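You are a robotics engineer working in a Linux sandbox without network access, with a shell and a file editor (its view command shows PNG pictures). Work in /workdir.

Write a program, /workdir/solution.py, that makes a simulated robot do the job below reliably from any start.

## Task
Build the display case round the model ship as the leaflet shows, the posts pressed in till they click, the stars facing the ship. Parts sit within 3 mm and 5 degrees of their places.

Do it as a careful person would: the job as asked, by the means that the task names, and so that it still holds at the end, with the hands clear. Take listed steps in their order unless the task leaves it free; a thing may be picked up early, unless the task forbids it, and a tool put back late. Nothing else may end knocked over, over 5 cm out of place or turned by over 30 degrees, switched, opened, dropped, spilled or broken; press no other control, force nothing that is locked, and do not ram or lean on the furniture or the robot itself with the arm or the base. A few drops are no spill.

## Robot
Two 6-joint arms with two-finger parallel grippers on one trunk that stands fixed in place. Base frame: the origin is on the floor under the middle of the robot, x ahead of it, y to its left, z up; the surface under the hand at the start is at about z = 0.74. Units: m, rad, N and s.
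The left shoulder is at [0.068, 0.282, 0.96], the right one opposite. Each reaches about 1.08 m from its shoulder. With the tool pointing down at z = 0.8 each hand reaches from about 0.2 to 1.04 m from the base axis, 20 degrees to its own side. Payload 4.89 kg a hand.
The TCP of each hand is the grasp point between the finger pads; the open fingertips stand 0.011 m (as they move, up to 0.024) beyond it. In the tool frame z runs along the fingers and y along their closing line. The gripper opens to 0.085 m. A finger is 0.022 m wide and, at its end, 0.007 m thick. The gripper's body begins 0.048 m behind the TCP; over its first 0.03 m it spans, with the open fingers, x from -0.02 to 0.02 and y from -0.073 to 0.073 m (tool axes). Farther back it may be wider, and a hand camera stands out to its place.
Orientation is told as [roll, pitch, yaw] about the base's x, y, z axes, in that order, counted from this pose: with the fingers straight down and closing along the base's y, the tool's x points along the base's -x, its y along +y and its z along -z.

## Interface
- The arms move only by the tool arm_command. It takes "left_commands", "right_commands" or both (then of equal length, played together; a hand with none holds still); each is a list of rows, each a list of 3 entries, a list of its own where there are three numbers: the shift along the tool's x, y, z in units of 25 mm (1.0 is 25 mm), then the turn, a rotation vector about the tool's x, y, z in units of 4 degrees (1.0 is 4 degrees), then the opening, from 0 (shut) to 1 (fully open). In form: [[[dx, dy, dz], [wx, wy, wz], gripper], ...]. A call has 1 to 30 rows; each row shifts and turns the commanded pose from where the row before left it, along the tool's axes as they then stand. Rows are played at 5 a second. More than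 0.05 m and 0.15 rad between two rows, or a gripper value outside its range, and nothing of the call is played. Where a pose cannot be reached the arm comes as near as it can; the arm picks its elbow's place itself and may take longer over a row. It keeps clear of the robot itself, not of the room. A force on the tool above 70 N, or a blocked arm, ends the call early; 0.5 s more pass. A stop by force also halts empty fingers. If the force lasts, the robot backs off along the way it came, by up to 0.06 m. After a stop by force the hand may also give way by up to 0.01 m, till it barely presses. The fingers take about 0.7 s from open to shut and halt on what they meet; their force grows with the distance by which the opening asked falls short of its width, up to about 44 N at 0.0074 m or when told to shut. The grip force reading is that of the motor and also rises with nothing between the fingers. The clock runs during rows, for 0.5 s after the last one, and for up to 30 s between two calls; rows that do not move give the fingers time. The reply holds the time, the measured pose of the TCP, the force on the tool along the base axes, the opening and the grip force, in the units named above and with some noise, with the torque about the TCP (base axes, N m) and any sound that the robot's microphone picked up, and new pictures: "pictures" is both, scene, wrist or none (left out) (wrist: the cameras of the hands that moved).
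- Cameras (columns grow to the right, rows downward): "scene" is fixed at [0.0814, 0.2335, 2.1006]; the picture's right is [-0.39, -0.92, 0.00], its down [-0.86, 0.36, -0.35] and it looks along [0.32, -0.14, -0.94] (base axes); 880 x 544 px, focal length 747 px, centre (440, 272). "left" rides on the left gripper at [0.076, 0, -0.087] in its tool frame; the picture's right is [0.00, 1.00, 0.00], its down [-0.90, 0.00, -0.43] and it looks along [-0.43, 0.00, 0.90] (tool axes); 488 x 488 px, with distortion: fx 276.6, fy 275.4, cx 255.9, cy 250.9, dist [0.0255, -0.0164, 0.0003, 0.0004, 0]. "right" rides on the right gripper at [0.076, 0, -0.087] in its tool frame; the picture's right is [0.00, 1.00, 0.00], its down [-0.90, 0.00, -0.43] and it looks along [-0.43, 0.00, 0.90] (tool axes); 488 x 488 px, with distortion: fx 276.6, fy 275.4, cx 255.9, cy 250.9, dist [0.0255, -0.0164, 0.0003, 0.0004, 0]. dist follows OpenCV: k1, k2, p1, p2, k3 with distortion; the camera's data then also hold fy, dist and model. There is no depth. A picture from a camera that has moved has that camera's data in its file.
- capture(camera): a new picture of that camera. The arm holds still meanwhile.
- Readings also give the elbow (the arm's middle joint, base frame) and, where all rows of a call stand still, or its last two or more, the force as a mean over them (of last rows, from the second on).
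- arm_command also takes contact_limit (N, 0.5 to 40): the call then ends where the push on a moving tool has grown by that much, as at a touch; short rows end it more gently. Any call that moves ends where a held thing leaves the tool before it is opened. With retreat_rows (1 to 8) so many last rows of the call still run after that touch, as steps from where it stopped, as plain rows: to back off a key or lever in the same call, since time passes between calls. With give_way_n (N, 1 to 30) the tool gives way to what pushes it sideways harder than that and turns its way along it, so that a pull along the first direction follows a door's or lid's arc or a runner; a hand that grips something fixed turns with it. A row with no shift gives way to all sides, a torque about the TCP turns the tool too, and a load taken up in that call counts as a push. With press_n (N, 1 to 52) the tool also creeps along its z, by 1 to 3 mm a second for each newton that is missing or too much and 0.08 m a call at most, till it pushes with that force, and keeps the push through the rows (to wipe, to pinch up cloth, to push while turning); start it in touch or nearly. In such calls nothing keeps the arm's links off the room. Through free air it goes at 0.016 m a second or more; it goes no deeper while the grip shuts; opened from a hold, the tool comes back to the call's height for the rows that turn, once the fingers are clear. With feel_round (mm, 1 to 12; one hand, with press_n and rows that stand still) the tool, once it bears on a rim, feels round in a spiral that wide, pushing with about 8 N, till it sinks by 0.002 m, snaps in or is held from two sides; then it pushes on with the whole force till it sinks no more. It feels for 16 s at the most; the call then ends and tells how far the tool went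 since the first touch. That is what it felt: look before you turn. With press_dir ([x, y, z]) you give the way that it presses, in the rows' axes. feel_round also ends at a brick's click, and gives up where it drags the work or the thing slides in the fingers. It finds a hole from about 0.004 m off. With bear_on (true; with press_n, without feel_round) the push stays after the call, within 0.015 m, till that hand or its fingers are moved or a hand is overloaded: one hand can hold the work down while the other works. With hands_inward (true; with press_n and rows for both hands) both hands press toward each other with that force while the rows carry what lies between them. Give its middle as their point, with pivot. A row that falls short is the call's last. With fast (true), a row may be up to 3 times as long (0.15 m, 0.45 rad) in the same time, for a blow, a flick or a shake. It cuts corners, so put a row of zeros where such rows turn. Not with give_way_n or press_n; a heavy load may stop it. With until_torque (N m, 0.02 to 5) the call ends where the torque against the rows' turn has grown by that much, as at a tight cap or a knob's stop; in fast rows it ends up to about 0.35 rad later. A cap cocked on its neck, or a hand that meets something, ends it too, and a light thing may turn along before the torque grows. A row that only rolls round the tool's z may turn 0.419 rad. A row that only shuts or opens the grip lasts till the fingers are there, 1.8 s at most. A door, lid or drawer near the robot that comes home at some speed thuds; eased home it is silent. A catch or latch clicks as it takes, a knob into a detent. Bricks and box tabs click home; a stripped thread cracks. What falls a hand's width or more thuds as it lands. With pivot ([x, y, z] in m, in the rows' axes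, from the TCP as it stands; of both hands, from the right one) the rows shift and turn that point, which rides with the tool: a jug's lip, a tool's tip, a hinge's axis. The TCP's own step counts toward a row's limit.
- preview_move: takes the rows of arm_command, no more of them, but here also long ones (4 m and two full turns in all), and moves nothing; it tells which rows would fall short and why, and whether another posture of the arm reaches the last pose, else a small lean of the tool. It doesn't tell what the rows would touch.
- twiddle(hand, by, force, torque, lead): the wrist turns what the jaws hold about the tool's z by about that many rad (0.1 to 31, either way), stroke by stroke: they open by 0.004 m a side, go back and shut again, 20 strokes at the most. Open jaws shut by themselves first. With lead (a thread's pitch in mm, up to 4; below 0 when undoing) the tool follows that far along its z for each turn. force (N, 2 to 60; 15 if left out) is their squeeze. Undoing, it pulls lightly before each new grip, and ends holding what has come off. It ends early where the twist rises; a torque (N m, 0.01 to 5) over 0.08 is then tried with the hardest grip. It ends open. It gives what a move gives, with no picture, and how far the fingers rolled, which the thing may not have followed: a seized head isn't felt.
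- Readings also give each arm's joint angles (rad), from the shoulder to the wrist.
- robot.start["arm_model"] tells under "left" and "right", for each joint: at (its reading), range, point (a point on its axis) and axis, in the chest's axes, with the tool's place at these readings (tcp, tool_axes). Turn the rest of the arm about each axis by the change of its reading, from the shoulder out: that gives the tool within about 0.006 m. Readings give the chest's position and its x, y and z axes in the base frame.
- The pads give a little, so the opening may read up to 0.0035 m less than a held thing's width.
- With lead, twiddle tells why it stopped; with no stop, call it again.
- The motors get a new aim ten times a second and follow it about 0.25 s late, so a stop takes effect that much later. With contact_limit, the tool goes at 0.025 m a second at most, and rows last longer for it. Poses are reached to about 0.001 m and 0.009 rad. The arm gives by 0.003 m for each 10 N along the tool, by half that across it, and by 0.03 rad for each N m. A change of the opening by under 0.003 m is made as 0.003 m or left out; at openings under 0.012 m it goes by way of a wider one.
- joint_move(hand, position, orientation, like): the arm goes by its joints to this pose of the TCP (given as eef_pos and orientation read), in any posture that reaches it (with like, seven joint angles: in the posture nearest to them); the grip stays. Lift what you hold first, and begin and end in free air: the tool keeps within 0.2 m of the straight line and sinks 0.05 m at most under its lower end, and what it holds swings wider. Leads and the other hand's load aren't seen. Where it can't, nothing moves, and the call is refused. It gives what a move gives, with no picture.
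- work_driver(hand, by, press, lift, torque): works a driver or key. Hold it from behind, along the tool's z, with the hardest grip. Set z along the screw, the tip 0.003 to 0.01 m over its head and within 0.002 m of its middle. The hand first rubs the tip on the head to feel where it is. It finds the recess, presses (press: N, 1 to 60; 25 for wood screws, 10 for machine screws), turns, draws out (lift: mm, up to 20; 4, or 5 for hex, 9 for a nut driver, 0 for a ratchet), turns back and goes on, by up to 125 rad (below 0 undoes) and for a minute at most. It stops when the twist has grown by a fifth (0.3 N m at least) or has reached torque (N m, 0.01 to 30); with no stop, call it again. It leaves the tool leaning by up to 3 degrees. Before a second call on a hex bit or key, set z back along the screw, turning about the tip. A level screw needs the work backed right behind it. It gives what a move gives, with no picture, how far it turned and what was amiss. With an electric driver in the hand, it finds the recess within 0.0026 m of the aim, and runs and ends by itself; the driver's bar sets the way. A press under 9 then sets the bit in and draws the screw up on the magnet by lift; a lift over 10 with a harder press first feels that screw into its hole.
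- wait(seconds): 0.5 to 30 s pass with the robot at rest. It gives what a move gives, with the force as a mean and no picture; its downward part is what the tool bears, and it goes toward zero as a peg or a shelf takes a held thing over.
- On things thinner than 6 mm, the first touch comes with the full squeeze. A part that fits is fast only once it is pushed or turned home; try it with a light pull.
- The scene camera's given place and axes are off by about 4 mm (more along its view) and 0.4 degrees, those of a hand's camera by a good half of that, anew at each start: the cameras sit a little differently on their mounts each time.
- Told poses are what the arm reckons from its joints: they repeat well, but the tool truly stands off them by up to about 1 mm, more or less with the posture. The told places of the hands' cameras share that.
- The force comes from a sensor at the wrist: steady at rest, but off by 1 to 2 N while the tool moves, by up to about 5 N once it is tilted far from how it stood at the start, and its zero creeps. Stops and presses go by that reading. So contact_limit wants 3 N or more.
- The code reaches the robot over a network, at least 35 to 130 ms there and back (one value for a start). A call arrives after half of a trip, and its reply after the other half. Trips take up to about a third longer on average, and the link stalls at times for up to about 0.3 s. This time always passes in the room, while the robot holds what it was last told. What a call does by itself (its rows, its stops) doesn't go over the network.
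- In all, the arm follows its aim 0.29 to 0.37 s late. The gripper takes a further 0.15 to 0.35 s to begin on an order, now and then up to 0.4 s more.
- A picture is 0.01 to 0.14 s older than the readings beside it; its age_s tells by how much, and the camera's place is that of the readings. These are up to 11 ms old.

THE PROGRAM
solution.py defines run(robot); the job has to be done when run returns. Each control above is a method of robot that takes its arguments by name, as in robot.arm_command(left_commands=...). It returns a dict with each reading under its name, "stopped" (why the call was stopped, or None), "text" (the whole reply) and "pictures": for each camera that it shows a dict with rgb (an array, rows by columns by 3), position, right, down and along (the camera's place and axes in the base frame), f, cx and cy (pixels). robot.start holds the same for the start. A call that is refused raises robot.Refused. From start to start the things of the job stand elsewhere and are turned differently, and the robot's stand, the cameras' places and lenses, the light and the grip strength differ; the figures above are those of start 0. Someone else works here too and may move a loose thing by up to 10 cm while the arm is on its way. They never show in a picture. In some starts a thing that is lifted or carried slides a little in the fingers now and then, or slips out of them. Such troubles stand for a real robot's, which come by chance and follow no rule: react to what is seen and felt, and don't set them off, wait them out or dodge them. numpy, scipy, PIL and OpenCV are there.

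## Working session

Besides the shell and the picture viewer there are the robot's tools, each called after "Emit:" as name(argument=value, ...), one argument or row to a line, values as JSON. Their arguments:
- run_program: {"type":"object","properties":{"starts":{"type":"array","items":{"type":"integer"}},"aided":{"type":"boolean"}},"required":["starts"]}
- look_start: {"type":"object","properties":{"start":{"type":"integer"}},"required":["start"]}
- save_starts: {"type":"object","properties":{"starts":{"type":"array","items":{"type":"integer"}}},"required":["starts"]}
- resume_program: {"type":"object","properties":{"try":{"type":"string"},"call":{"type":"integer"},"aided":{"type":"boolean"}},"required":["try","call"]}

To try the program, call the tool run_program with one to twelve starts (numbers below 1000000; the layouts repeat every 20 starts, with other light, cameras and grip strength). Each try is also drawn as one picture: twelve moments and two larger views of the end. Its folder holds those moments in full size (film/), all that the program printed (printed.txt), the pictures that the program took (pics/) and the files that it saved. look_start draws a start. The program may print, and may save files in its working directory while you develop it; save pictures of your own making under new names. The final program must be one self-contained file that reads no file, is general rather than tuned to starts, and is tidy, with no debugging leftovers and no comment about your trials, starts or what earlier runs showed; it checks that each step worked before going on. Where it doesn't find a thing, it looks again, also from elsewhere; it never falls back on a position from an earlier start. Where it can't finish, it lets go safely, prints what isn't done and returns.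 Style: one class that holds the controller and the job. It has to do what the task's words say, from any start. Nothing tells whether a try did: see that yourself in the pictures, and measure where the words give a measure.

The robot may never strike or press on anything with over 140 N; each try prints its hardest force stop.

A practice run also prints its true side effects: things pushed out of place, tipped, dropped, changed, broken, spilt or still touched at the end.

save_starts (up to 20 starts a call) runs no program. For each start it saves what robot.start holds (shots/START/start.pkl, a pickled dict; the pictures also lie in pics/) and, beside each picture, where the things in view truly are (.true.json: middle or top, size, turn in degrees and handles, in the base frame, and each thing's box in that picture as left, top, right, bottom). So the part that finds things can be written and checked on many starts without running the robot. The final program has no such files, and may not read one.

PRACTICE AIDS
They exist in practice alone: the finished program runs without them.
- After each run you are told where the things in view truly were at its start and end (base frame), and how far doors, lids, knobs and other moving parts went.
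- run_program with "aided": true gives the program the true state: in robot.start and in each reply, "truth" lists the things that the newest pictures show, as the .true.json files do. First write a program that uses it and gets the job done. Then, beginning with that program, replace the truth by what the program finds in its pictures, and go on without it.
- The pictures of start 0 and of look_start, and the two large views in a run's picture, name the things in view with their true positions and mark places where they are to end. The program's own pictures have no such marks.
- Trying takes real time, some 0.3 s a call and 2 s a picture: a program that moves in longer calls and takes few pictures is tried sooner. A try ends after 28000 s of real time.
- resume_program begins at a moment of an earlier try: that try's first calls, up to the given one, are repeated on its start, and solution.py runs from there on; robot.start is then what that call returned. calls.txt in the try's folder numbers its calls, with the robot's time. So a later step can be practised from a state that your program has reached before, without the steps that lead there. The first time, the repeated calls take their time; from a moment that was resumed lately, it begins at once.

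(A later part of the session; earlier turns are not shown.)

```bash
cd /workdir/dev; cat src/30_move.py src/40_find.py
```

```text
    # ----- Arms -----

    def tool(self, hand=None):
        hand = hand or self.hand
        roll, pitch, yaw = self.reading[hand + '_orientation']
        return shifted(pose(*self.reading[hand + '_eef_pos'], yaw, pitch, roll) @ DOWN, z=self.level[hand])

    def width(self, hand=None):
        return self.reading[(hand or self.hand) + '_grip_width']

    def held_pose(self):
        return self.tool() @ self.grasp

    def rest(self, count):
        return [[STILL, STILL, self.opening[self.hand] / FULL_OPENING]] * count

    def command(self, rows, **options):
        """Plays rows on the working hand; tells whether a touch ended them. Notes clicks and slips."""
        self.reading = self.robot.arm_command(**{self.hand + '_commands': rows}, **options)
        stopped = self.reading['stopped']
        self.clicked |= any(sound in str(self.reading.get('heard')) for sound in ('snap', 'click'))
        if stopped:
            self.aim[self.hand] = self.tool()
        if self.held and self.width() < PARTS[self.held]['width'] / 2:
            name, self.at[self.held], self.held = self.held, self.held_pose(), None
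            self.lost.add(name)
            raise RuntimeError(f'the {name} slipped out of the fingers')
        if stopped and not options.keys() & {'contact_limit', 'press_n'}:
            raise RuntimeError(stopped)
        return bool(stopped)

    def move(self, *corners, stride=0.035, touch=None):
        """Goes through tool poses in straight legs; with touch (N) it stops at a contact and tells so."""
        poses = [self.aim[self.hand]] + line([self.aim[self.hand], *corners], stride, 0.12)
        steps = [twist_of(inv(a) @ b) for a, b in zip(poses, poses[1:])]
        rows = [[(s[:3] / 0.025).tolist(), (s[3:] / (4 * DEG)).tolist(), self.rest(1)[0][2]] for s in steps]
        rows += self.rest(0 if touch else 1)
        for k in range(0, len(rows), 30):
            if self.command(rows[k:k + 30], **({'contact_limit': touch} if touch else {})):
                return True
        self.aim[self.hand] = corners[-1]
        if norm((self.tool() - corners[-1])[:3, 3]) > 0.008:
            self.aim[self.hand] = self.tool()
            raise RuntimeError('the arm fell short')
        return False

    def settle_on(self, goal, point):
        """Goes to a tool pose and trims it till a point of the tool frame stands where it should."""
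        self.move(goal, stride=0.012)
        for _ in range(3):
            miss = apply(goal, point) - apply(self.tool(), point)
            if norm(miss[:2]) < 0.5 * MM:
                break
            self.move(shifted(self.aim[self.hand], *0.7 * miss))

    def rise(self, height, **options):
        return self.move(shifted(self.aim[self.hand], z=height), **options)

    def set_opening(self, width):
        if width != self.opening[self.hand]:
            self.opening[self.hand] = width
            self.command(self.rest(1))

    def press(self, force, rows=4, **options):
        """Pushes down with a force and keeps the push."""
        aim = self.aim[self.hand]
        self.command(self.rest(rows), press_n=force, press_dir=(-self.tool()[2, :3]).tolist(), **options)
        push = max(self.reading[self.hand + '_wrist_force'][2], 0)
        self.aim[self.hand] = at_height(self.tool() if options else aim, self.tool()[2, 3] - GIVE * push)

    def ease(self):
        """Takes the push off without lifting."""
        self.move(at_height(self.aim[self.hand], self.tool()[2, 3] - 0.7 * MM))

    def chain(self, hand, angles):
        """The joints' points and axes and the tool's pose at some joint angles."""
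        arm, T = self.robot.start['arm_model'][hand], np.eye(4)
        T[:3] = np.c_[np.transpose(self.robot.start['chest axes']), self.robot.start['chest position']]
        points, axes = [], []
        for point, axis, angle in zip(np.array(arm['point']), np.array(arm['axis']), angles - np.array(arm['at'])):
            points.append(apply(T, point))
            axes.append(T[:3, :3] @ axis)
            turn = step(np.r_[STILL, axis * angle])
            T = T @ shifted(turn, *point - turn[:3, :3] @ point)
        home = np.eye(4)
        home[:3] = np.c_[np.transpose(arm['tool_axes']), arm['tcp']]
        return np.array(points), np.array(axes), T @ home

    def in_reach(self, hand, corners, check_way=True):
        """Whether the arm can go through tool poses within its joints' ranges and the table's width."""
        angles = np.array(self.reading[hand + '_joint angles'], float)
        low, high = np.array(self.robot.start['arm_model'][hand]['range']).T
        moving = high > low
        for corner, start in zip(corners, [self.aim[hand], *corners]):
            way = line([start, corner], 0.08, 0.4)
            for T in way:
                for _ in range(8):
                    points, axes, tool = self.chain(hand, angles)
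                    miss = np.r_[(T - tool)[:3, 3], twist_of(T @ inv(tool))[3:]]
                    if norm(miss) < 1e-3:
                        break
                    J = np.r_[np.cross(axes, tool[:3, 3] - points).T, axes.T]
                    change = J.T @ np.linalg.solve(J @ J.T + 1e-4 * np.eye(6), miss)
                    angles = np.clip(angles + change / max(1, np.abs(change).max() / 0.4), low, high)
                if check_way or T is way[-1]:
                    spare = np.minimum(angles - low, high - angles)[moving].min()
                    side = max(points[3:, 1].max() + LINK_RADIUS, apply(T, gripper_model(50, True)['points'])[:, 1].max())
                    if norm(miss) > 1e-3 or spare < 0.1 or side > HALF_WIDTH:
                        return False
        return True

    @staticmethod
    def gap(shape_a, T_a, shape_b, T_b):
        """About how far two models are apart; below zero they overlap."""
        least = 1.0
        for solid, other, T in ((shape_a, shape_b, inv(T_a) @ T_b), (shape_b, shape_a, inv(T_b) @ T_a)):
            points = apply(T, other['points'])
            points = points[np.all((points > solid['low'] - 0.03) & (points < solid['high'] + 0.03), axis=1)]
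            for planes in solid['hulls'] if len(points) else ():
                least = min(least, (planes[:, :3] @ points.T + planes[:, 3:]).max(0).min())
        return least

    def is_clear(self, tools, width, margin, load=(), leave_out=()):
        """Whether the hand at this opening, with a load [(model, pose in the tool)], keeps off all things."""
        obstacles = self.things(*leave_out) + ([(SURROUNDS, self.at['board'])] if 'board' in self.at else [])
        moving = [(gripper_model(round(width / MM), True), np.eye(4)), *load]
        return all(self.gap(shape, tool @ within, *obstacle) > margin
                   for tool in tools for shape, within in moving for obstacle in obstacles)

    def travel(self, goal, detours=((),)):
        """Goes to a height that is clear of all things (with a load, the lowest), across, and on to the goal.

        detours are lists of places on the board that the way across may lead through.
        """
        start = self.aim[self.hand]
        width = PARTS[self.held]['width'] if self.held else self.opening[self.hand]
        sag = inv(start) @ shifted(start, z=-0.01)
        load = [(SHAPES[self.held], T @ self.grasp) for T in (np.eye(4), sag)] if self.held else []
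        low, high = sorted((start[2, 3], goal[2, 3]))
        under, over = list(np.arange(low, high, 0.02)), list(np.arange(high, high + 0.2, 0.01))
        for z, via in itertools.product(under + over if self.held else over + under[::-1], detours):
            places = [start[:3, 3], *(apply(self.at['board'], p) for p in via), goal[:3, 3]]
            covered = np.cumsum(norm(np.diff(places, axis=0)[:, :2], axis=1)) + 1e-9
            across = [at_height(start, z)]
            for place, share in zip(places[1:], covered / covered[-1]):
                T = blend(start, goal, share)
                across.append(at_height(shifted(T, *place - T[:3, 3]), z))
            if self.is_clear(line(across, 0.016, 0.15), width, 0.01, load) and self.in_reach(self.hand, across + [goal]):
                self.move(*across, goal)
                return
        raise RuntimeError('no clear way')

    def use(self, hand):
        if hand != self.hand:
            self.travel(PARKED[self.hand])
            self.hand = hand

    # ----- Finding things -----

    def tint(self, views, colour, points):
        """How clearly any of the views shows a colour at points of the room, from 0 to 1."""
        return np.clip(np.max([self.sample(view, view[colour], points) for view in views], axis=0), 0, 1)

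    def ground(self, points):
        """The points let down onto the table, the board or the plinth, as far as these are known."""
        points = np.array(points, float)
        points[..., 2] = self.at['board'][2, 3] - 0.009 if 'board' in self.at else TABLE
        for name, half in (('board', (0.15, 0.42)), ('plinth', (0.072, 0.102))):
            if name in self.at:
                over = np.all(np.abs(apply(inv(self.at[name]), points)[..., :2]) < half, axis=-1)
                points[..., 2] = np.where(over, self.at[name][2, 3], points[..., 2])
        return points

    def scan(self, views, spots, grid):
        """The level pose on the grid at which coloured spots best match the views, and its score."""
        maps = {(colour, z): cv2.GaussianBlur(self.tint(views, colour, grid + [0, 0, z * MM]), (0, 0), 1)
                for colour, z in {(colour, place[2]) for colour, _, place in spots}}
        best = 0.0, np.eye(4)
        for yaw in np.arange(-180, 180, 6) * DEG:
            cells = np.rint(apply(pose(yaw=yaw), [place for *_, place in spots])[:, :2] * MM / CELL).astype(int)
            score = sum(weight * np.roll(maps[colour, place[2]], -cell, (0, 1))
                        for (colour, weight, place), cell in zip(spots, cells))
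            if score.max() > best[0]:
                best = score.max(), pose(*grid.reshape(-1, 3)[score.argmax()], yaw)
        return best[::-1]

    def find_board(self, views):
        """The board is the green oblong."""
        grid = GRID + [0, 0, TABLE + 0.009]
        mat = cv2.morphologyEx(np.uint8(self.tint(views, 'green', grid) > 0.5), cv2.MORPH_OPEN, np.ones((7, 7))) > 0
        if not mat.any():
            return None
        centre, size, turn = cv2.minAreaRect(np.float32(grid[mat][:, :2]))
        guess = pose(*centre, TABLE + 0.009, ((turn + 90 * (size[0] > size[1]) + 90) % 180 - 90) * DEG)
        close = [view for view in views if view['camera'] in HANDS]
        board, support = self.fit([(BOARD, HERE)], guess, close, (7, 7, 3, 0, 0, 1))
        return board if norm(np.sort(size) - [0.288, 0.828]) < 0.06 and support > 0.45 else None

    def find_plinth(self, views):
        """The plinth is the oblong hole in the green; its x points to the back, like the board's."""
        plinth, score = self.scan(views, PLINTH_SPOTS, GRID + [0, 0, self.at['board'][2, 3] + 0.024])
        return plinth @ pose(yaw=np.pi * (plinth[:, 0] @ self.at['board'][:, 0] < 0)) if score > 0.75 else None

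    def find_ship(self, views):
        ship, score = self.scan(views, SHIP_SPOTS, self.ground(GRID))
        return ship if score > 0.6 else None

    def search(self, name, find, views):
        """Runs a finder on the views and, till it succeeds, on more of them from other places."""
        places = list(LOOKOUTS)
        while (found := find(views)) is None:
            if not places:
                raise RuntimeError(f'the {name} is nowhere to be seen')
            hand, x, y = places.pop(0)
            self.use(hand)
            self.travel(pose(x, y, 1.05) @ DOWN)
            self.set_opening(FULL_OPENING)
            views = views + [self.look()]
        self.at[name] = found
        self.lost.discard(name)

    def calibrate(self, hand):
        """Feels the plinth's height, then fits the hand's camera to views of the plinth from several sides."""
        self.use(hand)
        self.travel(self.at['plinth'] @ pose(z=0.16) @ DOWN)
        rim = [(PLINTH_RIM, HERE)]
        self.at['plinth'], support = self.fit(rim, self.at['plinth'], [self.look()], (9, 9, 0, 0, 0, 3),
                                              mount_spread=(0, 0, 7, 0, 0, 0))
        if support < 0.7:
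            raise RuntimeError('the plinth is not where it was')
        self.move(self.at['plinth'] @ pose(z=0.026) @ DOWN)
        if not self.rise(-0.03, stride=0.002, touch=3):
            raise RuntimeError('the fingers did not meet the plinth')
        error = self.at['plinth'][2, 3] + fingertips(FULL_OPENING) - self.tool()[2, 3]
        self.level[hand] += error
        self.aim[hand] = shifted(self.aim[hand], z=error)
        views = []
        for height, yaw in ((0.075, 0), (0.11, 70), (0.11, -70), (0.16, 0)):
            self.move(self.at['plinth'] @ pose(z=height, yaw=yaw * DEG) @ DOWN)
            views.append(self.look())
        for size in (3, 1):
            self.at['plinth'], support = self.fit(rim, self.at['plinth'], views, (size, size, 0, 0, 0, 0.6),
                                                  mount_spread=size * np.repeat([1, 0.13], 3))
        if support < 0.8:
            raise RuntimeError('the views of the plinth disagree')
        return views

    def sort_panels(self, views):
        """Tells the panels in the racks apart by their length and by whether the mat shows through them."""
        racks = [self.at['board'] @ rack for rack in RACKS]
        face = np.array([(0, y, z) for y in (-40, -20, 0, 20, 40) for z in (40, 60, 80)]) * MM
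        merit = np.zeros((len(PANELS), len(racks)))
        for (i, name), (j, rack) in itertools.product(enumerate(PANELS), enumerate(racks)):
            support = self.fit([(SHAPES[name], HERE)], rack, views, PARTS[name]['loose'], self.things(*PANELS))[1]
            green = self.tint(views, 'green', apply(rack, face)).mean()
            merit[i, j] = support + (1 - green if name == 'starry panel' else green)
        for i, j in zip(*linear_sum_assignment(-merit)):
            self.at[PANELS[i]] = racks[j]
        starry = self.at['starry panel']
        front = [view for view in views if apply(inv(starry), self.camera(view)[:3, 3])[0] < -0.04]
        if self.tint(front, 'warm', apply(starry, PLANET)) < 0.3:
            self.at['starry panel'] = starry @ pose(yaw=np.pi)

    def survey(self):
        """Finds all things and calibrates both cameras."""
        self.at.clear()
        self.use('right')
        self.travel(PARKED['right'])
        overview = [self.look(camera) for camera in ('scene', *HANDS)]
        self.search('board', self.find_board, overview)
        self.search('plinth', self.find_plinth, overview)
        self.calibrate('right')
        views = self.calibrate('left')
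        board = self.at['board'] = self.fit_thing('board', self.at['board'], views, (3, 3, 0, 0, 0, 0.5))[0]
        self.at.update(zip(POSTS + ['cover'], (board @ within for within in HOLDERS + [RAILS])))
        for shift, yaw in ((pose(-0.02, 0.225, 0.19), 0), (pose(0, 0.225, 0.14), -90)):
            self.travel(board @ shift @ pose(yaw=yaw * DEG) @ DOWN)
            views.append(self.look())
        self.sort_panels(views)
        self.search('ship', self.find_ship, overview)

    def follow_plinth(self, view, name):
        """Fits the plinth anew, with the posts that are in, near the place of a part."""
        group = [(PLINTH_RIM, HERE)] + [(POST, PARTS[post]['place']) for post in POSTS if post in self.done]
        plinth, support = self.fit(group, self.at['plinth'], [view], (2, 2, 0, 0, 0, 1),
                                   self.screens('plinth', *(post for post in POSTS if post in self.done)), self.place_of(name))
        if support < 0.45:
            self.lost.add('plinth')
            raise RuntimeError('the plinth is not where it was')
        self.at['plinth'] = plinth
        self.at.update({done: self.place_of(done) for done in self.done})

    def locate(self, name, views, loose=None):
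        """Fits a part near where it is thought to be; the newest view has to bear that out."""
        loose = loose or PARTS[name]['loose']
        guesses = [self.at[name] @ step(self.random.normal(0, loose) * np.repeat([MM, DEG], 3) * k) for k in (0, 0, 1, 1)]
        if name == 'ship' and len(views) == 1 and self.find_ship(views) is not None:
            guesses += [self.find_ship(views)] * 2
        T, support = max((self.fit_thing(name, guess, views, loose) for guess in guesses), key=lambda fit: fit[1])
        if self.support([(SHAPES[name], HERE)], T, views[-1:], self.screens(name)) < 0.45:
            self.lost.add(name)
            raise RuntimeError(f'the {name} is not where it was')
        self.at[name] = T

    def find_again(self, name):
        self.travel(at_height(self.aim[self.hand], 0.95))
        self.set_opening(FULL_OPENING)
        views = [self.look(), self.look('scene')]
        if name == 'ship':
            self.search(name, self.find_ship, views)
        else:
            raise RuntimeError(f'the {name} is lost')
```

```bash
cd /workdir/dev; cat src/50_job.py; cat build.sh w_log.py w_run.py w_drop.py w_planB.py
```

```text
    # ----- The job -----

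    def place_of(self, name):
        return self.at['plinth'] @ PARTS[name]['place']

    def grasps(self, name):
        """Tool poses on a part, the plainest first. The ship may be taken either way round, and farther forward
        and with a lean where the wall or the arm's reach asks for that."""
        T, grasp = self.at[name], PARTS[name]['grasp']
        if name != 'ship':
            return [T @ grasp]
        tips = pose(z=fingertips(PARTS[name]['width']))
        choices = []
        for (x, z), turn, pitch, roll in itertools.product(((0, 0), (-13, 0), (-13, 3), (-28, -6)), (0, 180),
                                                           range(-40, 41, 8), range(-24, 25, 6)):
            tool = (T @ pose(x * MM, 0, z * MM) @ grasp @ tips @ pose(pitch=pitch * DEG, roll=roll * DEG) @ inv(tips)
                    @ pose(yaw=turn * DEG))
            choices.append((3 * abs(roll) + abs(pitch) + abs(x) / 4 + abs(z) + 3 * abs(lean_and_yaw(tool)[1]), tool))
        return [tool for _, tool in sorted(choices, key=lambda choice: choice[0])]

    def plan_grasp(self, name):
        """The first grasp that the arm reaches with the hand clear of all things, also at the part's place."""
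        part = PARTS[name]
        for tool in self.grasps(name):
            placing = self.place_of(name) @ inv(self.at[name]) @ tool
            poses = [tool, shifted(tool, z=0.04), *(tool @ pose(*look) for look in part['looks']), placing]
            if (self.is_clear([tool, tool @ pose(z=-0.02), placing], part['opening'], 0.5 * MM)
                    and self.in_reach(self.hand, poses, check_way=False)):
                return tool
        raise RuntimeError(f'no way to take the {name}')

    def fetch(self, name):
        part, views = PARTS[name], []
        for look in part['looks']:
            self.travel(self.plan_grasp(name) @ pose(*look))
            self.set_opening(part['opening'])
            views.append(self.look())
            self.locate(name, views)
        tool = self.plan_grasp(name)
        self.travel(tool @ pose(z=-0.05))
        self.settle_on(tool @ pose(z=-0.045), STILL)
        if self.move(self.aim[self.hand] @ pose(z=0.045), stride=0.005, touch=5):
            self.move(self.aim[self.hand] @ pose(z=-0.03))
            raise RuntimeError(f'the fingers met something on the way to the {name}')
        self.set_opening(0.0)
        if not 0.6 < self.width() / part['width'] < 1.6:
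            self.set_opening(part['opening'])
            raise RuntimeError(f'the fingers did not close on the {name}')
        plain = inv(tool) @ self.at[name]
        if name == 'ship':  # the pads turn it square to them
            plain = step(np.r_[STILL, np.cross(plain[:3, 1], [0, np.sign(plain[1, 1]), 0])]) @ plain
            plain[1, 3] = 0
        self.grasp = step(twist_of(inv(self.tool()) @ tool) * [1, 0, 1, 0, 1, 0]) @ plain
        self.held, self.origin[name], self.misses = name, self.at.pop(name), 0
        self.rise(0.02, stride=0.008)

    def holding_at(self, T, height):
        """The tool's pose with the held part at a height over a pose."""
        return shifted(T, z=height) @ inv(self.grasp)

    def follow_load(self, view):
        """Fits the held part anew; it may have slid in the fingers."""
        name, pads = self.held, self.tool() @ pose(z=0.018)
        if PARTS[name]['slide']:
            fits = [self.fit_thing(name, shifted(self.held_pose(), z=-drop * MM), [view], PARTS[name]['slide'], pads)
                    for drop in range(-6, 31, 3)]
            T, support = max(fits, key=lambda fit: fit[1])
            if support > 0.5:
                self.grasp = inv(self.tool()) @ T

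    def lower_into(self, T):
        """Lowers the held part into a pose by touch; if it stops short, feels round or lifts it again."""
        part = PARTS[self.held]
        foot = apply(self.grasp, [0, 0, part['shape']['low'][2]])
        self.settle_on(self.holding_at(T, part['depth'] + 0.005), foot)
        self.rise(-part['depth'] - 0.01, stride=0.003, touch=5)
        if self.held_pose()[2, 3] - T[2, 3] > part['slack'] and self.misses:
            self.press(8, rows=2, feel_round=3)
        if self.held_pose()[2, 3] - T[2, 3] > part['slack']:
            self.misses += 1
            self.rise(part['depth'] + 0.01, stride=0.01)
            raise RuntimeError(f'the {self.held} did not go in')

    def let_go(self, T):
        name = self.held
        self.ease()
        self.held, self.at[name] = None, T
        self.set_opening(PARTS[name]['opening'])
        self.move(self.aim[self.hand] @ pose(z=-0.05), stride=0.015)

    def seat(self, name):
        """Brings the held part over its place, looks how both stand, and puts it in; tells whether it is home."""
        part = PARTS[name]
        if name == 'ship' and norm((self.held_pose() - self.at['plinth'])[:2, 3]) > 0.25:
            forecourt = shifted(self.place_of(name), *(self.at['board'] @ FORECOURT - self.place_of(name))[:3, 3])
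            self.travel(self.holding_at(forecourt, 0.025), ROUND_THE_RACKS)
        self.travel(self.holding_at(self.place_of(name), part['depth'] + HOVER))
        view = self.look()
        self.follow_load(view)
        self.follow_plinth(view, name)
        self.clicked = False
        place = self.place_of(name)
        self.lower_into(place)
        for force in part['forces'][:4]:
            if not self.clicked and self.held_pose()[2, 3] > place[2, 3] - 0.003:
                self.press(force)
        home = self.clicked if name in POSTS else abs(self.held_pose()[2, 3] - place[2, 3]) < 1.5 * MM
        self.let_go(place)
        return home

    def push_home(self, name):
        """Pushes on the top of a part with the fingertips, and so feels whether it is down."""
        part = PARTS[name]
        top = self.place_of(name) @ pose(*part['top']) @ pose(z=fingertips(part['gap']))
        tool = top @ pose(yaw=lean_and_yaw(self.tool())[1] - yaw_of(top)) @ DOWN
        self.travel(shifted(tool, z=0.02))
        self.set_opening(part['gap'])
        self.settle_on(shifted(tool, z=0.014), [0, 0, 0.02])
        touched = self.rise(-0.02, stride=0.003, touch=4)
        for force in part['forces']:
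            if touched and not self.clicked:
                self.press(force)
        height = self.tool()[2, 3] - tool[2, 3]
        self.rise(0.045, stride=0.01)
        self.set_opening(part['opening'])
        if not self.clicked and abs(height) > 1.5 * MM:
            raise RuntimeError(f'the {name} stands {height / MM:.0f} mm over its place')

    def is_in(self, name):
        """Whether a part has gone into its place, though maybe not yet all the way down."""
        error = twist_of(inv(self.place_of(name)) @ self.at[name])
        return norm(error[:2]) < 0.004 and abs(error[2]) < PARTS[name]['slack'] and norm(error[3:]) < 5 * DEG

    def install(self, name):
        self.clicked = False
        for lost in sorted(self.lost):
            self.find_again(lost)
        self.use(PARTS[name]['hand'])
        if not self.held and not self.is_in(name):
            self.fetch(name)
        if not (self.held and self.seat(name)):
            self.push_home(name)
        view = self.look()
        self.follow_plinth(view, name)
        if not self.clicked:
            self.locate(name, [view], (0.7, 0.4, 1, 0.1, 0.5, 0.3) if name in PANELS else None)
            if not self.is_in(name):
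                raise RuntimeError(f'the {name} is not in its place')
        self.at[name] = self.place_of(name)
        self.done.append(name)

    def persist(self, action, *arguments):
        """Tries a step till it works; tells whether it did."""
        for _ in range(ATTEMPTS):
            try:
                action(*arguments)
                return True
            except (RuntimeError, self.robot.Refused) as trouble:
                print(f"{self.reading['t']:.0f} s: {trouble}")
        return False

    def withdraw(self):
        self.travel(PARKED[self.hand])

    def build(self):
        if self.persist(self.survey):
            all(self.persist(self.install, name) for name in PARTS)
        self.persist(self.withdraw)
        undone = [name for name in PARTS if name not in self.done]
        print('Not done: ' + ', '.join(undone) if undone else 'The display case is built.')


def run(robot):
    CaseBuilder(robot).build()
#!/bin/bash
# usage: build.sh [dev tail files...]  -> solution.py ; always also dev/prog.py (plain)
cd /workdir
python3 - "$@" <<'P'
import sys,glob
parts=[open(f).read().rstrip('\n') for f in sorted(glob.glob('dev/src/*.py'))]
src='\n\n'.join(parts)+'\n'
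open('dev/prog.py','w').write(src)
if sys.argv[1:]!=['-']:
    open('solution.py','w').write(src+''.join('\n\n'+open(f).read() for f in sys.argv[1:]))
P
import pickle, time, traceback
class Logged(CaseBuilder):
    def __init__(s, robot):
        s.n = 0; s.truth = {}; s.tag = 'v'
        super().__init__(robot); s.note(robot.start)
    def note(s, r):
        for t in r.get('truth', []): t['seen'] = s.n
        new = r.get('truth', [])
        for n in {t['name'] for t in new}:
            L = s.truth.setdefault(n, []); mx = {'corner post': 4, 'short clear panel': 2}.get(n, 1); N = [t for t in new if t['name'] == n]
            for t in N:
                if len(L) < mx and all(norm(np.subtract(o['centre'], t['centre'])) > 0.02 for o in L): L.append(dict(t))
            free, used = set(range(len(L))), set()
            for d, i, j in sorted((norm(np.subtract(o['centre'], t['centre'])), i, j) for i, o in enumerate(L) for j, t in enumerate(N)):
                if i in free and j not in used: free.remove(i); used.add(j); L[i].update(N[j])
    def view_of(s, camera, picture):
        v = super().view_of(camera, picture); s.n += 1; v['n'] = s.n
        d = {k: x for k, x in v.items() if k not in ('rgb', 'screens', 'green', 'red', 'blue', 'warm')}
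        d.update(rgb=picture['rgb'], mount=dict(s.mount), at=dict(s.at), held=s.held, grasp=s.grasp, hand=s.hand, width=s.width(camera) if camera in HANDS else 0,
                 truth=[dict(t) for L in s.truth.values() for t in L], t=s.reading['t'])
        pickle.dump(d, open(f'{s.tag}{s.n:03d}.pkl', 'wb')); return v
class Tap:
    def __init__(s, robot): s.robot = robot; s.owner = None; s.calls = 0
    def __getattr__(s, k):
        f = getattr(s.robot, k)
        if k in ('start', 'Refused'): return f
        def g(**kw):
            r = f(**kw); s.calls += 1
            if s.owner: s.owner.note(r)
            return r
        return g
TN = {'ship': 'model ship', 'post': 'corner post', 'cover': 'clear cover'}
def tname(name):
    return TN.get(PARTS[name]['kind']) or {'starry panel': name, 'front panel': 'long clear panel'}.get(name, 'short clear panel')
def F(a): return '[' + ' '.join(f'{x:.1f}' for x in np.ravel(a)) + ']'
def TW(T): return F(twist_of(T) / np.repeat([MM, DEG], 3))
class Stop(Exception): pass
class Dev(Logged):
    rel = None; tobj = None; LOG = None
    def say(s, *a):
        if s.LOG is None: s.LOG = open('log.txt', 'w')
        print(f"{s.reading['t']:6.1f} c{s.robot.calls} v{s.n}", *a, file=s.LOG, flush=True)
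    def centre(s, name, T):
        sh = SHAPES[name]; return apply(shifted(T, z=-s.level[s.hand]), (sh['low'] + sh['high']) / 2)
    def true_of(s, name, T):
        L = s.truth.get(tname(name)); c = s.centre(name, T)
        return min(L, key=lambda t: norm(c - t['centre'])) if L else None
    def err(s, name, T):
        t = s.true_of(name, T)
        if not t: return ''
        per = {'ship': 360, 'post': 90}.get(PARTS[name]['kind'], 180); y = yaw_of(T) / DEG - t['yaw'] - (180 if name == 'ship' else 90)
        return f"err {F((s.centre(name, T) - t['centre']) / MM)} yaw {(y + per / 2) % per - per / 2:.1f} tilt {np.arccos(min(T[2, 2], 1)) / DEG:.1f}/{t['tilt']}"
    def fit(s, group, guess, views, spread, *a, **k):
        T, q = super().fit(group, guess, views, spread, *a, **k); s.lastq = q; return T, q
    def command(s, rows, **o):
        try: return super().command(rows, **o)
        finally:
            r = s.reading
            if r.get('heard') or (r['stopped'] and 'as was asked' not in r['stopped']): s.say('  heard', r.get('heard'), r['stopped'], 'tcp', F(s.tool()[:3, 3] / MM))
            if s.held and s.truth:
                if s.tobj is None: s.tobj = s.true_of(s.held, s.held_pose()); s.rel = None
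                t = s.tobj; rel = np.r_[apply(inv(shifted(s.tool(), z=-s.level[s.hand])), t['centre']) / MM, t['tilt'] - np.arccos(min(s.held_pose()[2, 2], 1)) / DEG]
                if t['seen'] == s.n:
                    if s.rel is not None and np.abs(rel - s.rel).max() > 1.8: s.say('  **SLIDE', s.held, F(rel - s.rel), 'z', F(s.tool()[2, 3] / MM), o); s.rel = rel
                    if s.rel is None: s.rel = rel
            else: s.tobj = None
    def calibrate(s, hand):
        M = s.mount[hand]; v = super().calibrate(hand); s.say('calibrated', hand, 'q %.2f' % s.lastq, 'level', F(s.level[hand] / MM), 'plinth', F((s.at['plinth'][:3, 3] - [0, 0, s.level[hand]]) / MM), 'mount', TW(inv(M) @ s.mount[hand])); return v
    def sort_panels(s, views):
        super().sort_panels(views); s.say('panels', [(round(apply(inv(s.at['board']), s.at[n][:3, 3])[0] / MM), round(yaw_of(s.at[n]) / DEG)) for n in PANELS])
    def locate(s, name, views, *a):
        G = s.at[name]
        try: super().locate(name, views, *a)
        finally: s.say('locate', name, 'q %.2f' % s.support([(SHAPES[name], HERE)], s.at[name], views, s.screens(name)), 'moved', TW(inv(G) @ s.at[name]), s.err(name, s.at[name]))
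    def fetch(s, name):
        super().fetch(name); l, y = lean_and_yaw(s.tool()); s.say('fetched', name, 'w', F(s.width() / MM), 'F', s.reading[s.hand + '_gripper_force'], 'lean', F(l[:2] / DEG), 'yaw', F(y / DEG), s.err(name, s.held_pose()))
    def follow_plinth(s, view, name):
        G = s.place_of(name)
        try: super().follow_plinth(view, name)
        finally: s.say('plinth q %.2f' % s.lastq, 'moved', TW(inv(G) @ s.place_of(name)))
    def follow_load(s, view):
        G = s.grasp; super().follow_load(view)
        s.say('in hand q %.2f' % s.support([(SHAPES[s.held], HERE)], s.held_pose(), [view], s.screens(s.held)), 'slid', F((s.grasp - G)[:3, 3] / MM), s.err(s.held, s.held_pose()))
    def lower_into(s, T):
        super().lower_into(T); s.say('lowered', TW(inv(T) @ s.held_pose()), 'F', s.reading[s.hand + '_wrist_force'])
    def find_again(s, name):
        if name in PARTS:
            s.robot.wait(seconds=1); s.say('LOST', name, [(t['centre'], t['yaw'], t['tilt']) for t in s.truth[tname(name)]])
        if name != 'ship': raise Stop()
        super().find_again(name)
    def press(s, force, *a, **k):
        super().press(force, *a, **k); s.say('press', force, k or '', F(s.tool()[:3, 3] / MM), s.reading[s.hand + '_wrist_force'], s.clicked)
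    def let_go(s, T):
        s.say('let go', TW(inv(T) @ s.held_pose())); super().let_go(T)
    def persist(s, action, *a):
        def act(*a):
            s.say('==', action.__name__, *a)
            try: action(*a)
            except (RuntimeError, s.robot.Refused) as e: s.say('!!', e); raise
        return super().persist(act, *a)
def run(robot):
    tap = Tap(robot); c = Dev(tap); tap.owner = c
    try: c.build()
    except Stop: c.rise(0.03); c.set_opening(0.085); c.look(); c.look('scene')
import zlib
class Dropped(Exception): pass
class Drop(Dev):
    """lets chosen parts fall at a random moment of the carry, then looks at them from several places"""
    plan = {}; left = None
    def fetch(s, name):
        s.left = None; super().fetch(name); s.left = s.plan.pop(name, None)
    def move(s, *corners, **k):
        if s.held and s.left is not None and norm((corners[-1] - s.at['plinth'])[:2, 3]) < 0.15:
            poses = [s.aim[s.hand]] + line([s.aim[s.hand], *corners], 0.035, 0.12)
            n = int(round(s.left * (len(poses) - 1))); poses = poses[:n + 4]
            steps = [twist_of(inv(a) @ b) for a, b in zip(poses, poses[1:])] + [np.zeros(6)] * (n + 4 - len(poses))
            rows = [[(t[:3] / 0.025).tolist(), (t[3:] / (4 * DEG)).tolist(), 0.0 if i < n - 1 else (PARTS[s.held]['width'] + 0.005) / FULL_OPENING] for i, t in enumerate(steps)]
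            for i in range(0, len(rows), 30): s.reading = s.robot.arm_command(**{s.hand + '_commands': rows[i:i + 30]})
            s.aim[s.hand] = poses[-1]; name = s.held; s.at[name] = s.held_pose(); s.held = None; s.say('DROP', name, 'share %.2f' % s.left, 'at', F(apply(inv(s.at['board']), apply(poses[min(n, len(poses) - 1)] @ s.grasp, STILL)) / MM)); s.left = None
            s.opening[s.hand] = 0.04; s.dropped_at = apply(poses[min(n, len(poses) - 1)], STILL)
            raise Dropped(name)
        return super().move(*corners, **k)
    def shots(s, name):
        stop = s.at.pop(name); s.move(at_height(s.aim[s.hand], max(0.96, s.aim[s.hand][2, 3]))); s.set_opening(FULL_OPENING); c = s.dropped_at; ns = []
        for dx, dy, yaw in ((-0.02, 0, 0), (-0.05, 0.1, 0), (-0.12, 0, 0), (-0.05, -0.1, 0), (-0.03, 0, 70), (-0.03, 0, -70)):
            T = pose(c[0] + dx, c[1] + dy, 0.95, yaw * DEG) @ DOWN
            if s.in_reach(s.hand, [T]): s.move(T); ns.append(s.look()['n'])
        ns.append(s.look('scene')['n']); s.move(pose(c[0] - 0.12, c[1], 0.96) @ DOWN)
        L = s.truth[tname(name)]
        pickle.dump(dict(name=name, views=ns, stop=stop, drop=c, origin=s.origin[name], at=dict(s.at), done=list(s.done), truth=[dict(t) for L in s.truth.values() for t in L]), open(f'drop_{name.replace(" ", "_")}.pkl', 'wb'))
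        s.say('FELL', name, [(F(apply(inv(s.at['board']), t['centre']) / MM), t['yaw'], t['tilt']) for t in L])
    def install(s, name):
        try: super().install(name)
        except Dropped:
            s.shots(name)
            if not s.plan: raise Stop()
def run(robot):
    tap = Tap(robot); c = Drop(tap); tap.owner = c
    rng = np.random.default_rng(zlib.crc32(robot.start['pictures']['scene']['rgb'].tobytes()))
    c.plan = make_plan(rng)
    try: c.build()
    except Stop: pass
def make_plan(rng):
    plan = {n: rng.uniform(0.15, 1.0) for n in rng.permutation(POSTS)[:3]}
    if rng.random() < 0.6: plan['ship'] = rng.uniform(0.6, 1.0)
    return plan
```

```bash
cd /workdir/dev; cat f2.py; cat off.py; cat show.py; cat mock.py
```

```text
from off import *
import time, sys
BODY={'post':(8,8,0,90),'starry panel':(1.5,82,0,90),'front panel':(1.5,82,0,90),'left panel':(1.5,52,0,90),'right panel':(1.5,52,0,90),'cover':(68,98,0,3)}
def body(name): return BODY.get(name) or BODY['post']
import os
CH=float(os.environ.get('CH',100)); TH=int(os.environ.get('TH',6))
LEAFLET=model([prism([(150, -9), (298, 256), (352, -9)], -216, 216)], piece=40)
SURROUNDS=model([box(-150, 150, -420, 420, -9, 0)],piece=20)
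class B(CaseBuilder):
    def mark_lines(self, view, name):
        """Straight edges of a view: rays to their ends, and a map by direction of where new ones run."""
        r, g, b = np.log(cv2.GaussianBlur(view['rgb'], (0, 0), 0.6) + 10).transpose(2, 0, 1)
        detector = cv2.createLineSegmentDetector(cv2.LSD_REFINE_STD, 0.6, 0.6, 1.0)
        ends = np.concatenate([detector.detect(np.uint8(np.clip(image, 0, 255)))[0].reshape(-1, 2, 2)
                               for image in (38 * (r + b) - 170, 128 + CH * (r - g), 128 + CH * (r - b))])
        ends = ends[norm(ends[:, 1] - ends[:, 0], axis=1) > 12]
        known = self.gather([view], self.things(name) + [(SURROUNDS, self.at['board'])], HERE, (), HERE, 1)
        old = np.stack([known['uv'] - known['tangent'], known['uv'] + known['tangent']], 1)
        marks = np.full((12, *r.shape), -0.5, np.float32)
        for lines, value, thickness in ((ends, 0.5, 5), (ends, 1, 2), (old, 0, TH)):
            for (a, b), k in zip(np.rint(lines).astype(int), self.direction(lines[:, 1] - lines[:, 0])):
                for near in (k - 1, k, k + 1):
                    cv2.line(marks[near % 12], a, b, value, thickness)
        for shape, T in view['screens'] + [(LEAFLET, self.at['board'])]:
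            for corners in shape['solids']:
                outline = cv2.convexHull(np.int32(self.project(view, apply(T, corners))))
                for layer in marks:
                    cv2.fillConvexPoly(layer, outline, 0)
        marks[:, [0, -1]] = marks[:, :, [0, -1]] = 0
        view['marks'] = marks
        ends = ends[self.marked(view, ends[:, :1] + np.linspace(0, 1, 6)[:, None] * (ends[:, 1:] - ends[:, :1])).mean(-1) > 0.5]
        K = np.r_[np.c_[np.diag(view['focal']), view['centre']], [[0, 0, 1]]]
        rays = cv2.convertPointsToHomogeneous(cv2.undistortPoints(ends.reshape(-1, 1, 2), K, view['dist']))
        return rays.reshape(-1, 2, 3) @ self.camera(view)[:3, :3].T

    @staticmethod
    def direction(run):
        return np.rint(np.arctan2(run[..., 1], run[..., 0]) * 12 / np.pi).astype(int) % 12

    def marked(self, view, uv):
        """The marks under the pieces of polylines given in pixels."""
        u, v = np.moveaxis(np.rint((uv[..., 1:, :] + uv[..., :-1, :]) / 2).astype(int), -1, 0)
        _, rows, columns = view['marks'].shape
        return view['marks'][self.direction(np.diff(uv, axis=-2)), np.clip(v, 0, rows - 1), np.clip(u, 0, columns - 1)]

    def evidence(self, views, polylines):
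        return np.mean([self.marked(view, self.project(view, polylines)).reshape(len(polylines), -1).mean(1) for view in views], axis=0)

    def new_lines(self, views, name):
        rays = [self.mark_lines(view, name) for view in views]
        eyes = [self.camera(view)[:3, 3] for view in views]
        lines = []
        for a, b in itertools.permutations(range(len(views)), 2):
            normals = np.cross(rays[b][:, 0], rays[b][:, 1])
            depth = (normals @ (eyes[b] - eyes[a]))[:, None, None] / np.einsum('bk,aek->bae', normals, rays[a])
            lines.append((eyes[a] + depth[..., None] * rays[a]).reshape(-1, 2, 3))
        lines = np.concatenate(lines)
        length, height = norm(lines[:, 1] - lines[:, 0], axis=1), (lines - self.ground(lines))[..., 2]
        keep = (length > 0.025) & (length < 0.2) & (height.min(1) > -0.005) & (height.max(1) < 0.17)
        lines, length = lines[keep], length[keep]
        merit = self.evidence(views, np.linspace(lines[:, 0], lines[:, 1], 8, axis=1)) * np.sqrt(length)
        best = []
        for line in lines[np.argsort(-merit)[:600]]:
            if all(norm(np.cross(line - b[0], b[1] - b[0]), axis=1).max() > 0.004 * norm(b[1] - b[0]) for b in best):
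                best.append(line)
        return np.array(best[:30])

    def find_fallen(self, name, views):
        hx, hy, z0, z1 = body(name)
        half, middle = np.array([hx, hy, (z1 - z0) / 2]) * MM, pose(z=(z0 + z1) / 2 * MM)
        axes = [k for k in range(3) if half[k] > 0.02]
        signs = lambda k: {tuple(np.roll((0, a, b), k) * (half > 0.002)) for a, b in CORNERS}
        wires = np.array([(np.array(s) + np.linspace(-1, 1, 7)[:, None] * np.eye(3)[k]) * half for k in axes for s in signs(k)])
        lines = self.new_lines(views, name); self.lines = lines
        count = 60000
        ends = lines[self.random.integers(len(lines), size=count)]
        run = (ends[:, 1] - ends[:, 0]) * self.random.choice((1, -1), (count, 1))
        k = self.random.choice(axes, count)
        along = run / norm(run, axis=1, keepdims=True)
        side = np.cross(along, self.random.normal(size=(count, 3)))
        side /= norm(side, axis=1, keepdims=True)
        frame = np.stack([along, side, np.cross(along, side)], 1)
        R = np.take_along_axis(frame, ((np.arange(3) - k[:, None]) % 3)[..., None], 1).transpose(0, 2, 1)
        spot = np.tile(half, (count, 1))
        spot[np.arange(count), k] = self.random.uniform(-1, 1, count) * (np.maximum(half[k] - norm(run, axis=1) / 2, 0) + 0.004)
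        p = ends.mean(1) - (R @ spot[..., None])[..., 0]
        for rounds, size in ((0, 3), (1, 2), (2, 1), (3, 0.5), (4, 0)):
            points = (wires.reshape(-1, 3) @ R.transpose(0, 2, 1)) + p[:, None]
            sunk = (self.ground(points) - points)[..., 2].max(1)
            ok = sunk < 0.006
            R, p = R[ok], p[ok]
            score = self.evidence(views, points[ok].reshape(-1, *wires.shape))
            order = np.argsort(-score)[:3000]
            corners = points[ok][order]; feature = np.c_[p[order], (corners - p[order][:, None]).std(1), np.einsum('npi,npi->ni', corners - p[order][:, None], np.roll(corners - p[order][:, None], 1, 2)) / corners.shape[1] / half.max()]
            keep, free = [], np.ones(len(order), bool)
            while free.any() and len(keep) < (60 if size else 6):
                i = free.argmax(); keep.append(order[i]); free &= norm(feature - feature[i], axis=1) > 0.006
            R, p, score = R[keep], p[keep], score[keep]
            if size:
                n = 100; noise = self.random.normal(size=(len(p), n, 6)) * size * MM; noise[:, 0] = 0
                arm = np.sqrt((half ** 2).sum() - half ** 2)
                R = (R[:, None] @ Rotation.from_rotvec((noise[..., 3:] / arm).reshape(-1, 3)).as_matrix().reshape(len(p), n, 3, 3)).reshape(-1, 3, 3)
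                p = (p[:, None] + noise[..., :3]).reshape(-1, 3)
        out = []
        for Ri, pi, sc in zip(R, p, score):
            T = np.eye(4); T[:3, :3] = Ri; T[:3, 3] = pi
            for flip in ((0, 1) if name in POSTS or name == 'cover' else (0,)):
                G = T @ pose(roll=np.pi * flip)
                F, q = self.fit_thing(name, G @ inv(middle), views, (2, 2, 4 if name in POSTS else 2, 2, 2, 10 if name in POSTS else 2), G)
                out.append((q, sc, self.evidence(views, apply(F @ middle, wires)[None])[0], F))
        return out
def centre(name,T): sh=SHAPES[name]; return apply(T,(sh['low']+sh['high'])/2)
TN={'ship':'model ship','post':'corner post','cover':'clear cover'}
def tname(name): return TN.get(PARTS[name]['kind']) or {'starry panel': name, 'front panel': 'long clear panel'}.get(name, 'short clear panel')
def cases(pat):
    for r in sorted(glob.glob(f'/workdir/runs/{pat}')):
        ds=sorted((load(p) for p in glob.glob(r+'/drop_*.pkl')),key=lambda d:d['views'][0])
        yield r,int(r.rsplit('start',1)[1]),ds
if __name__=='__main__':
    res={}; nv=int(sys.argv[2])
    for r,s,ds in cases(sys.argv[1]):
        class R: start=load(f'/workdir/shots/{s%20}/start.pkl')
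        c=B(R); found={}
        for d in ds:
            name=d['name']; views=[getview(c,f"{r}/v{n:03d}.pkl") for n in d['views'][:-1][:nv]]; c.at=dict(d['at'],**found); c.held=None
            if name=='ship':
                T=c.find_ship(views); T,q=max((c.fit_thing('ship',T,views,(6,6,6,8,8,5)) for k in range(4)),key=lambda f:f[1]); out=[(q,0,0,T)]; t0=time.time()
            else:
                t0=time.time(); out=c.find_fallen(name,views)
            out.sort(key=lambda o:-(o[0]+o[2]))
            def err(T): return min(norm(centre(name,T)-[0,0,0.0025]-t['centre']) for t in d['truth'] if t['name']==tname(name))/MM
            print(s,f'{name:17s}',len(views),f'{time.time()-t0:4.1f}s',' | '.join(f'q{q:.2f} e{e:.2f} err{err(T):4.0f}' for q,sc,e,T in out[:4]), 'best err %.0f'%min(err(o[3]) for o in out),flush=True)
            found[name]=out[0][3]; res[s,name]=out[0][3]
    pickle.dump(res,open(f'found_{sys.argv[1][:3]}.pkl','wb'))
# offline helpers on logged views
import sys; sys.path.insert(0,'/workdir/dev')
import pickle, glob, numpy as np, cv2
from prog import *
from geo import save, grid, gam
def load(p): return pickle.load(open(p,'rb'))
def builder(s):
    class R:
        start=load(f'/workdir/shots/{s%20}/start.pkl')
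    return CaseBuilder(R)
def getview(c,path,state=True):
    d=load(path) if isinstance(path,str) else path; v=dict(d,rgb=d['rgb'].astype(np.float32),screens=[])
    if d['camera'] in HANDS: v['screens']=[(gripper_model(round(d['width']/MM),False),d['carrier'])]
    if 'green' not in v:
        r, g, b = np.log(cv2.GaussianBlur(v['rgb'], (0, 0), 0.7) + 10).transpose(2, 0, 1)
        v.update(green=np.minimum(g - r - 0.15, g - b + 0.15) / 0.15, red=(r - np.maximum(g, b) - 0.7) / 0.4, blue=(b - np.maximum(r, g) - 0.28) / 0.25, warm=r - b)
    if state:
        c.mount=dict(d['mount']); c.at=dict(d['at']); c.held=d['held']; c.grasp=d['grasp']; c.hand=d['hand']
        if d['camera'] in HANDS:
            T=d['carrier']; c.reading=dict(c.reading); h=d['camera']
            c.reading[h+'_eef_pos']=T[:3,3]; c.reading[h+'_orientation']=Rotation.from_matrix((T@DOWN)[:3,:3]).as_euler('xyz'); c.reading[h+'_grip_width']=d['width']
    return v
def tr(v,name): return [t for t in v['truth'] if t['name']==name]
def fmt(a): return ' '.join(f'{x:6.1f}' for x in a)
def tw(T): return twist_of(T)/np.repeat([MM,DEG],3)
def overlay(c,v,items,f=2,g=0.7,screens=(),crop=None):
    im=cv2.resize(gam(v['rgb'],g),None,fx=f,fy=f,interpolation=cv2.INTER_CUBIC); allp=[]
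    P=lambda p:tuple(np.rint(((p+0.5)*f-0.5)*16).astype(int))
    for shape,T in items:
        e=c.edges(v,shape,T,[*items,*screens],T,4)
        if e is None: continue
        miss,h=c.peaks(e['sharp'],1.0); allp.append(e['uv'])
        for uv,t,m,hh in zip(e['uv'],e['tangent'],miss,h):
            col=(0,255,0) if abs(m)<0.5 and hh>.5 else (255,255,0) if abs(m)<1.1 and hh>.5 else (255,0,255)
            cv2.line(im,P(uv-0.45*t),P(uv+0.45*t),col,1,cv2.LINE_AA,4)
    if crop:
        p=np.concatenate(allp) if allp else np.array([[244,244]]); m=(p.min(0)+p.max(0))/2*f; M=np.float32([[1,0,crop[0]/2-m[0]],[0,1,crop[1]/2-m[1]]]).round()
        im=cv2.warpAffine(im,M,crop)
    return np.ascontiguousarray(im[::-1,::-1]) if v['camera']!='scene' else im
def sdir(s): return sorted(glob.glob(f'/workdir/runs/*_start{s}'))[-1]

def old(c,path):
    """a view of the first aided batch"""
    d=load(path); last=d['last']; c.reading=last
    h='scene' if 'dist' not in d else min(HANDS,key=lambda h:norm(np.subtract(last[h+'_eef_pos'],d['position'])))
    if h in HANDS: c.hand=h
    v=c.view_of(h,d); v['truth']=d['truth']; v['told']=inv(v['carrier'])@c.told_camera(d); return v
import sys; from off import *
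s=int(sys.argv[1]); c=builder(s); ims=[]
for n in sys.argv[2:]:
    d=load(f'{sdir(s)}/v{int(n):03d}.pkl'); im=gam(d['rgb'].astype(np.float32),0.7)
    im=im[::-1,::-1] if d['camera']!='scene' else im
    ims.append(cv2.resize(im,None,fx=700/im.shape[0],fy=700/im.shape[0],interpolation=cv2.INTER_CUBIC))
save('a',np.concatenate(ims,1))
# kinematic stand-in for planning tests
from off import *
class Mock:
    class Refused(Exception): pass
    def __init__(s,k):
        s.start=load(f'/workdir/shots/{k}/start.pkl'); s.r=dict(s.start); s.c=None; s.worst=0; s.rows=0; s.path=[]
    def arm_command(s,**kw):
        c=s.c; h='left' if 'left_commands' in kw else 'right'; T=c.tool(h); q=np.array(s.r[h+'_joint angles'],float); r=dict(s.r)
        for d,w,g in kw[h+'_commands']:
            assert norm(d)*0.025<0.05 and norm(w)*4*DEG<0.15
            T=T@step(np.r_[np.array(d)*0.025,np.array(w)*4*DEG]); s.rows+=1
            for _ in range(10):
                P,A,t=c.chain(h,q); m=np.r_[(T-t)[:3,3],twist_of(T@inv(t))[3:]]
                if norm(m)<1e-4: break
                J=np.r_[np.cross(A,t[:3,3]-P).T,A.T]; q+=np.clip(J.T@np.linalg.solve(J@J.T+1e-4*np.eye(6),m),-.3,.3)
            s.worst=max(s.worst,norm(m)); s.path.append(T[:3,3])
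        r[h+'_eef_pos']=T[:3,3]; r[h+'_orientation']=Rotation.from_matrix((T@DOWN)[:3,:3]).as_euler('xyz'); r[h+'_joint angles']=q
        r[h+'_grip_width']=max(g*0.085,s.width) ; r['stopped']=None; r['heard']=['snap'] if 'press_n' in kw else None; s.r=r; return r
class Blind(CaseBuilder):
    def look(s,camera=None): return None
    def locate(s,name,views): s.robot.width=PARTS[name]['width']
    def follow_plinth(s,v,n): pass
    def fit_thing(s,name,guess,*a): return guess,1
    def lower_into(s,T): s.move(s.holding_at(T,0))
    def follow_load(s,v): pass
    def press(s,*a,**k): s.clicked=True
def scene(k,ship=None):
    m=Mock(k); m.width=0; c=Blind(m); m.c=c; v=load(sdir(20+k)+'/v003.pkl'); P=tr(v,'black plinth')[0]['centre']; B=pose(P[0]+.005,0,.749)
    c.use('right'); c.use('left')
    c.at.update(board=B,plinth=pose(P[0],0,.773)); c.at.update(zip(POSTS+['cover'],[B@w for w in HOLDERS+[RAILS]])); c.at.update(zip(PANELS,[B@RACKS[j] for j in (3,1,0,2)]))
    t=tr(v,'model ship')[0]; c.at['ship']=pose(*t['centre'],np.radians(t['yaw']+180))@pose(0.0085,0,-0.015) if ship is None else ship
    return m,c
if __name__=='__main__':
  import time
  for k in range(20):
    m,c=scene(k); t0=time.time()
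    try:
        g=c.plan_grasp('ship'); l,y=lean_and_yaw(g); o=f'lean {np.round(l[:2]/DEG)} yaw {y/DEG:.0f}'
        for n in (PARTS if k<3 else ['ship']): c.install(n)
    except RuntimeError as e: o=str(e)
    print(k,np.round(c.origin.get('ship',HERE)[:2,3],3),o,len(c.done),'rows',m.rows,'ik %.4f'%m.worst,'%.1fs'%(time.time()-t0))
```

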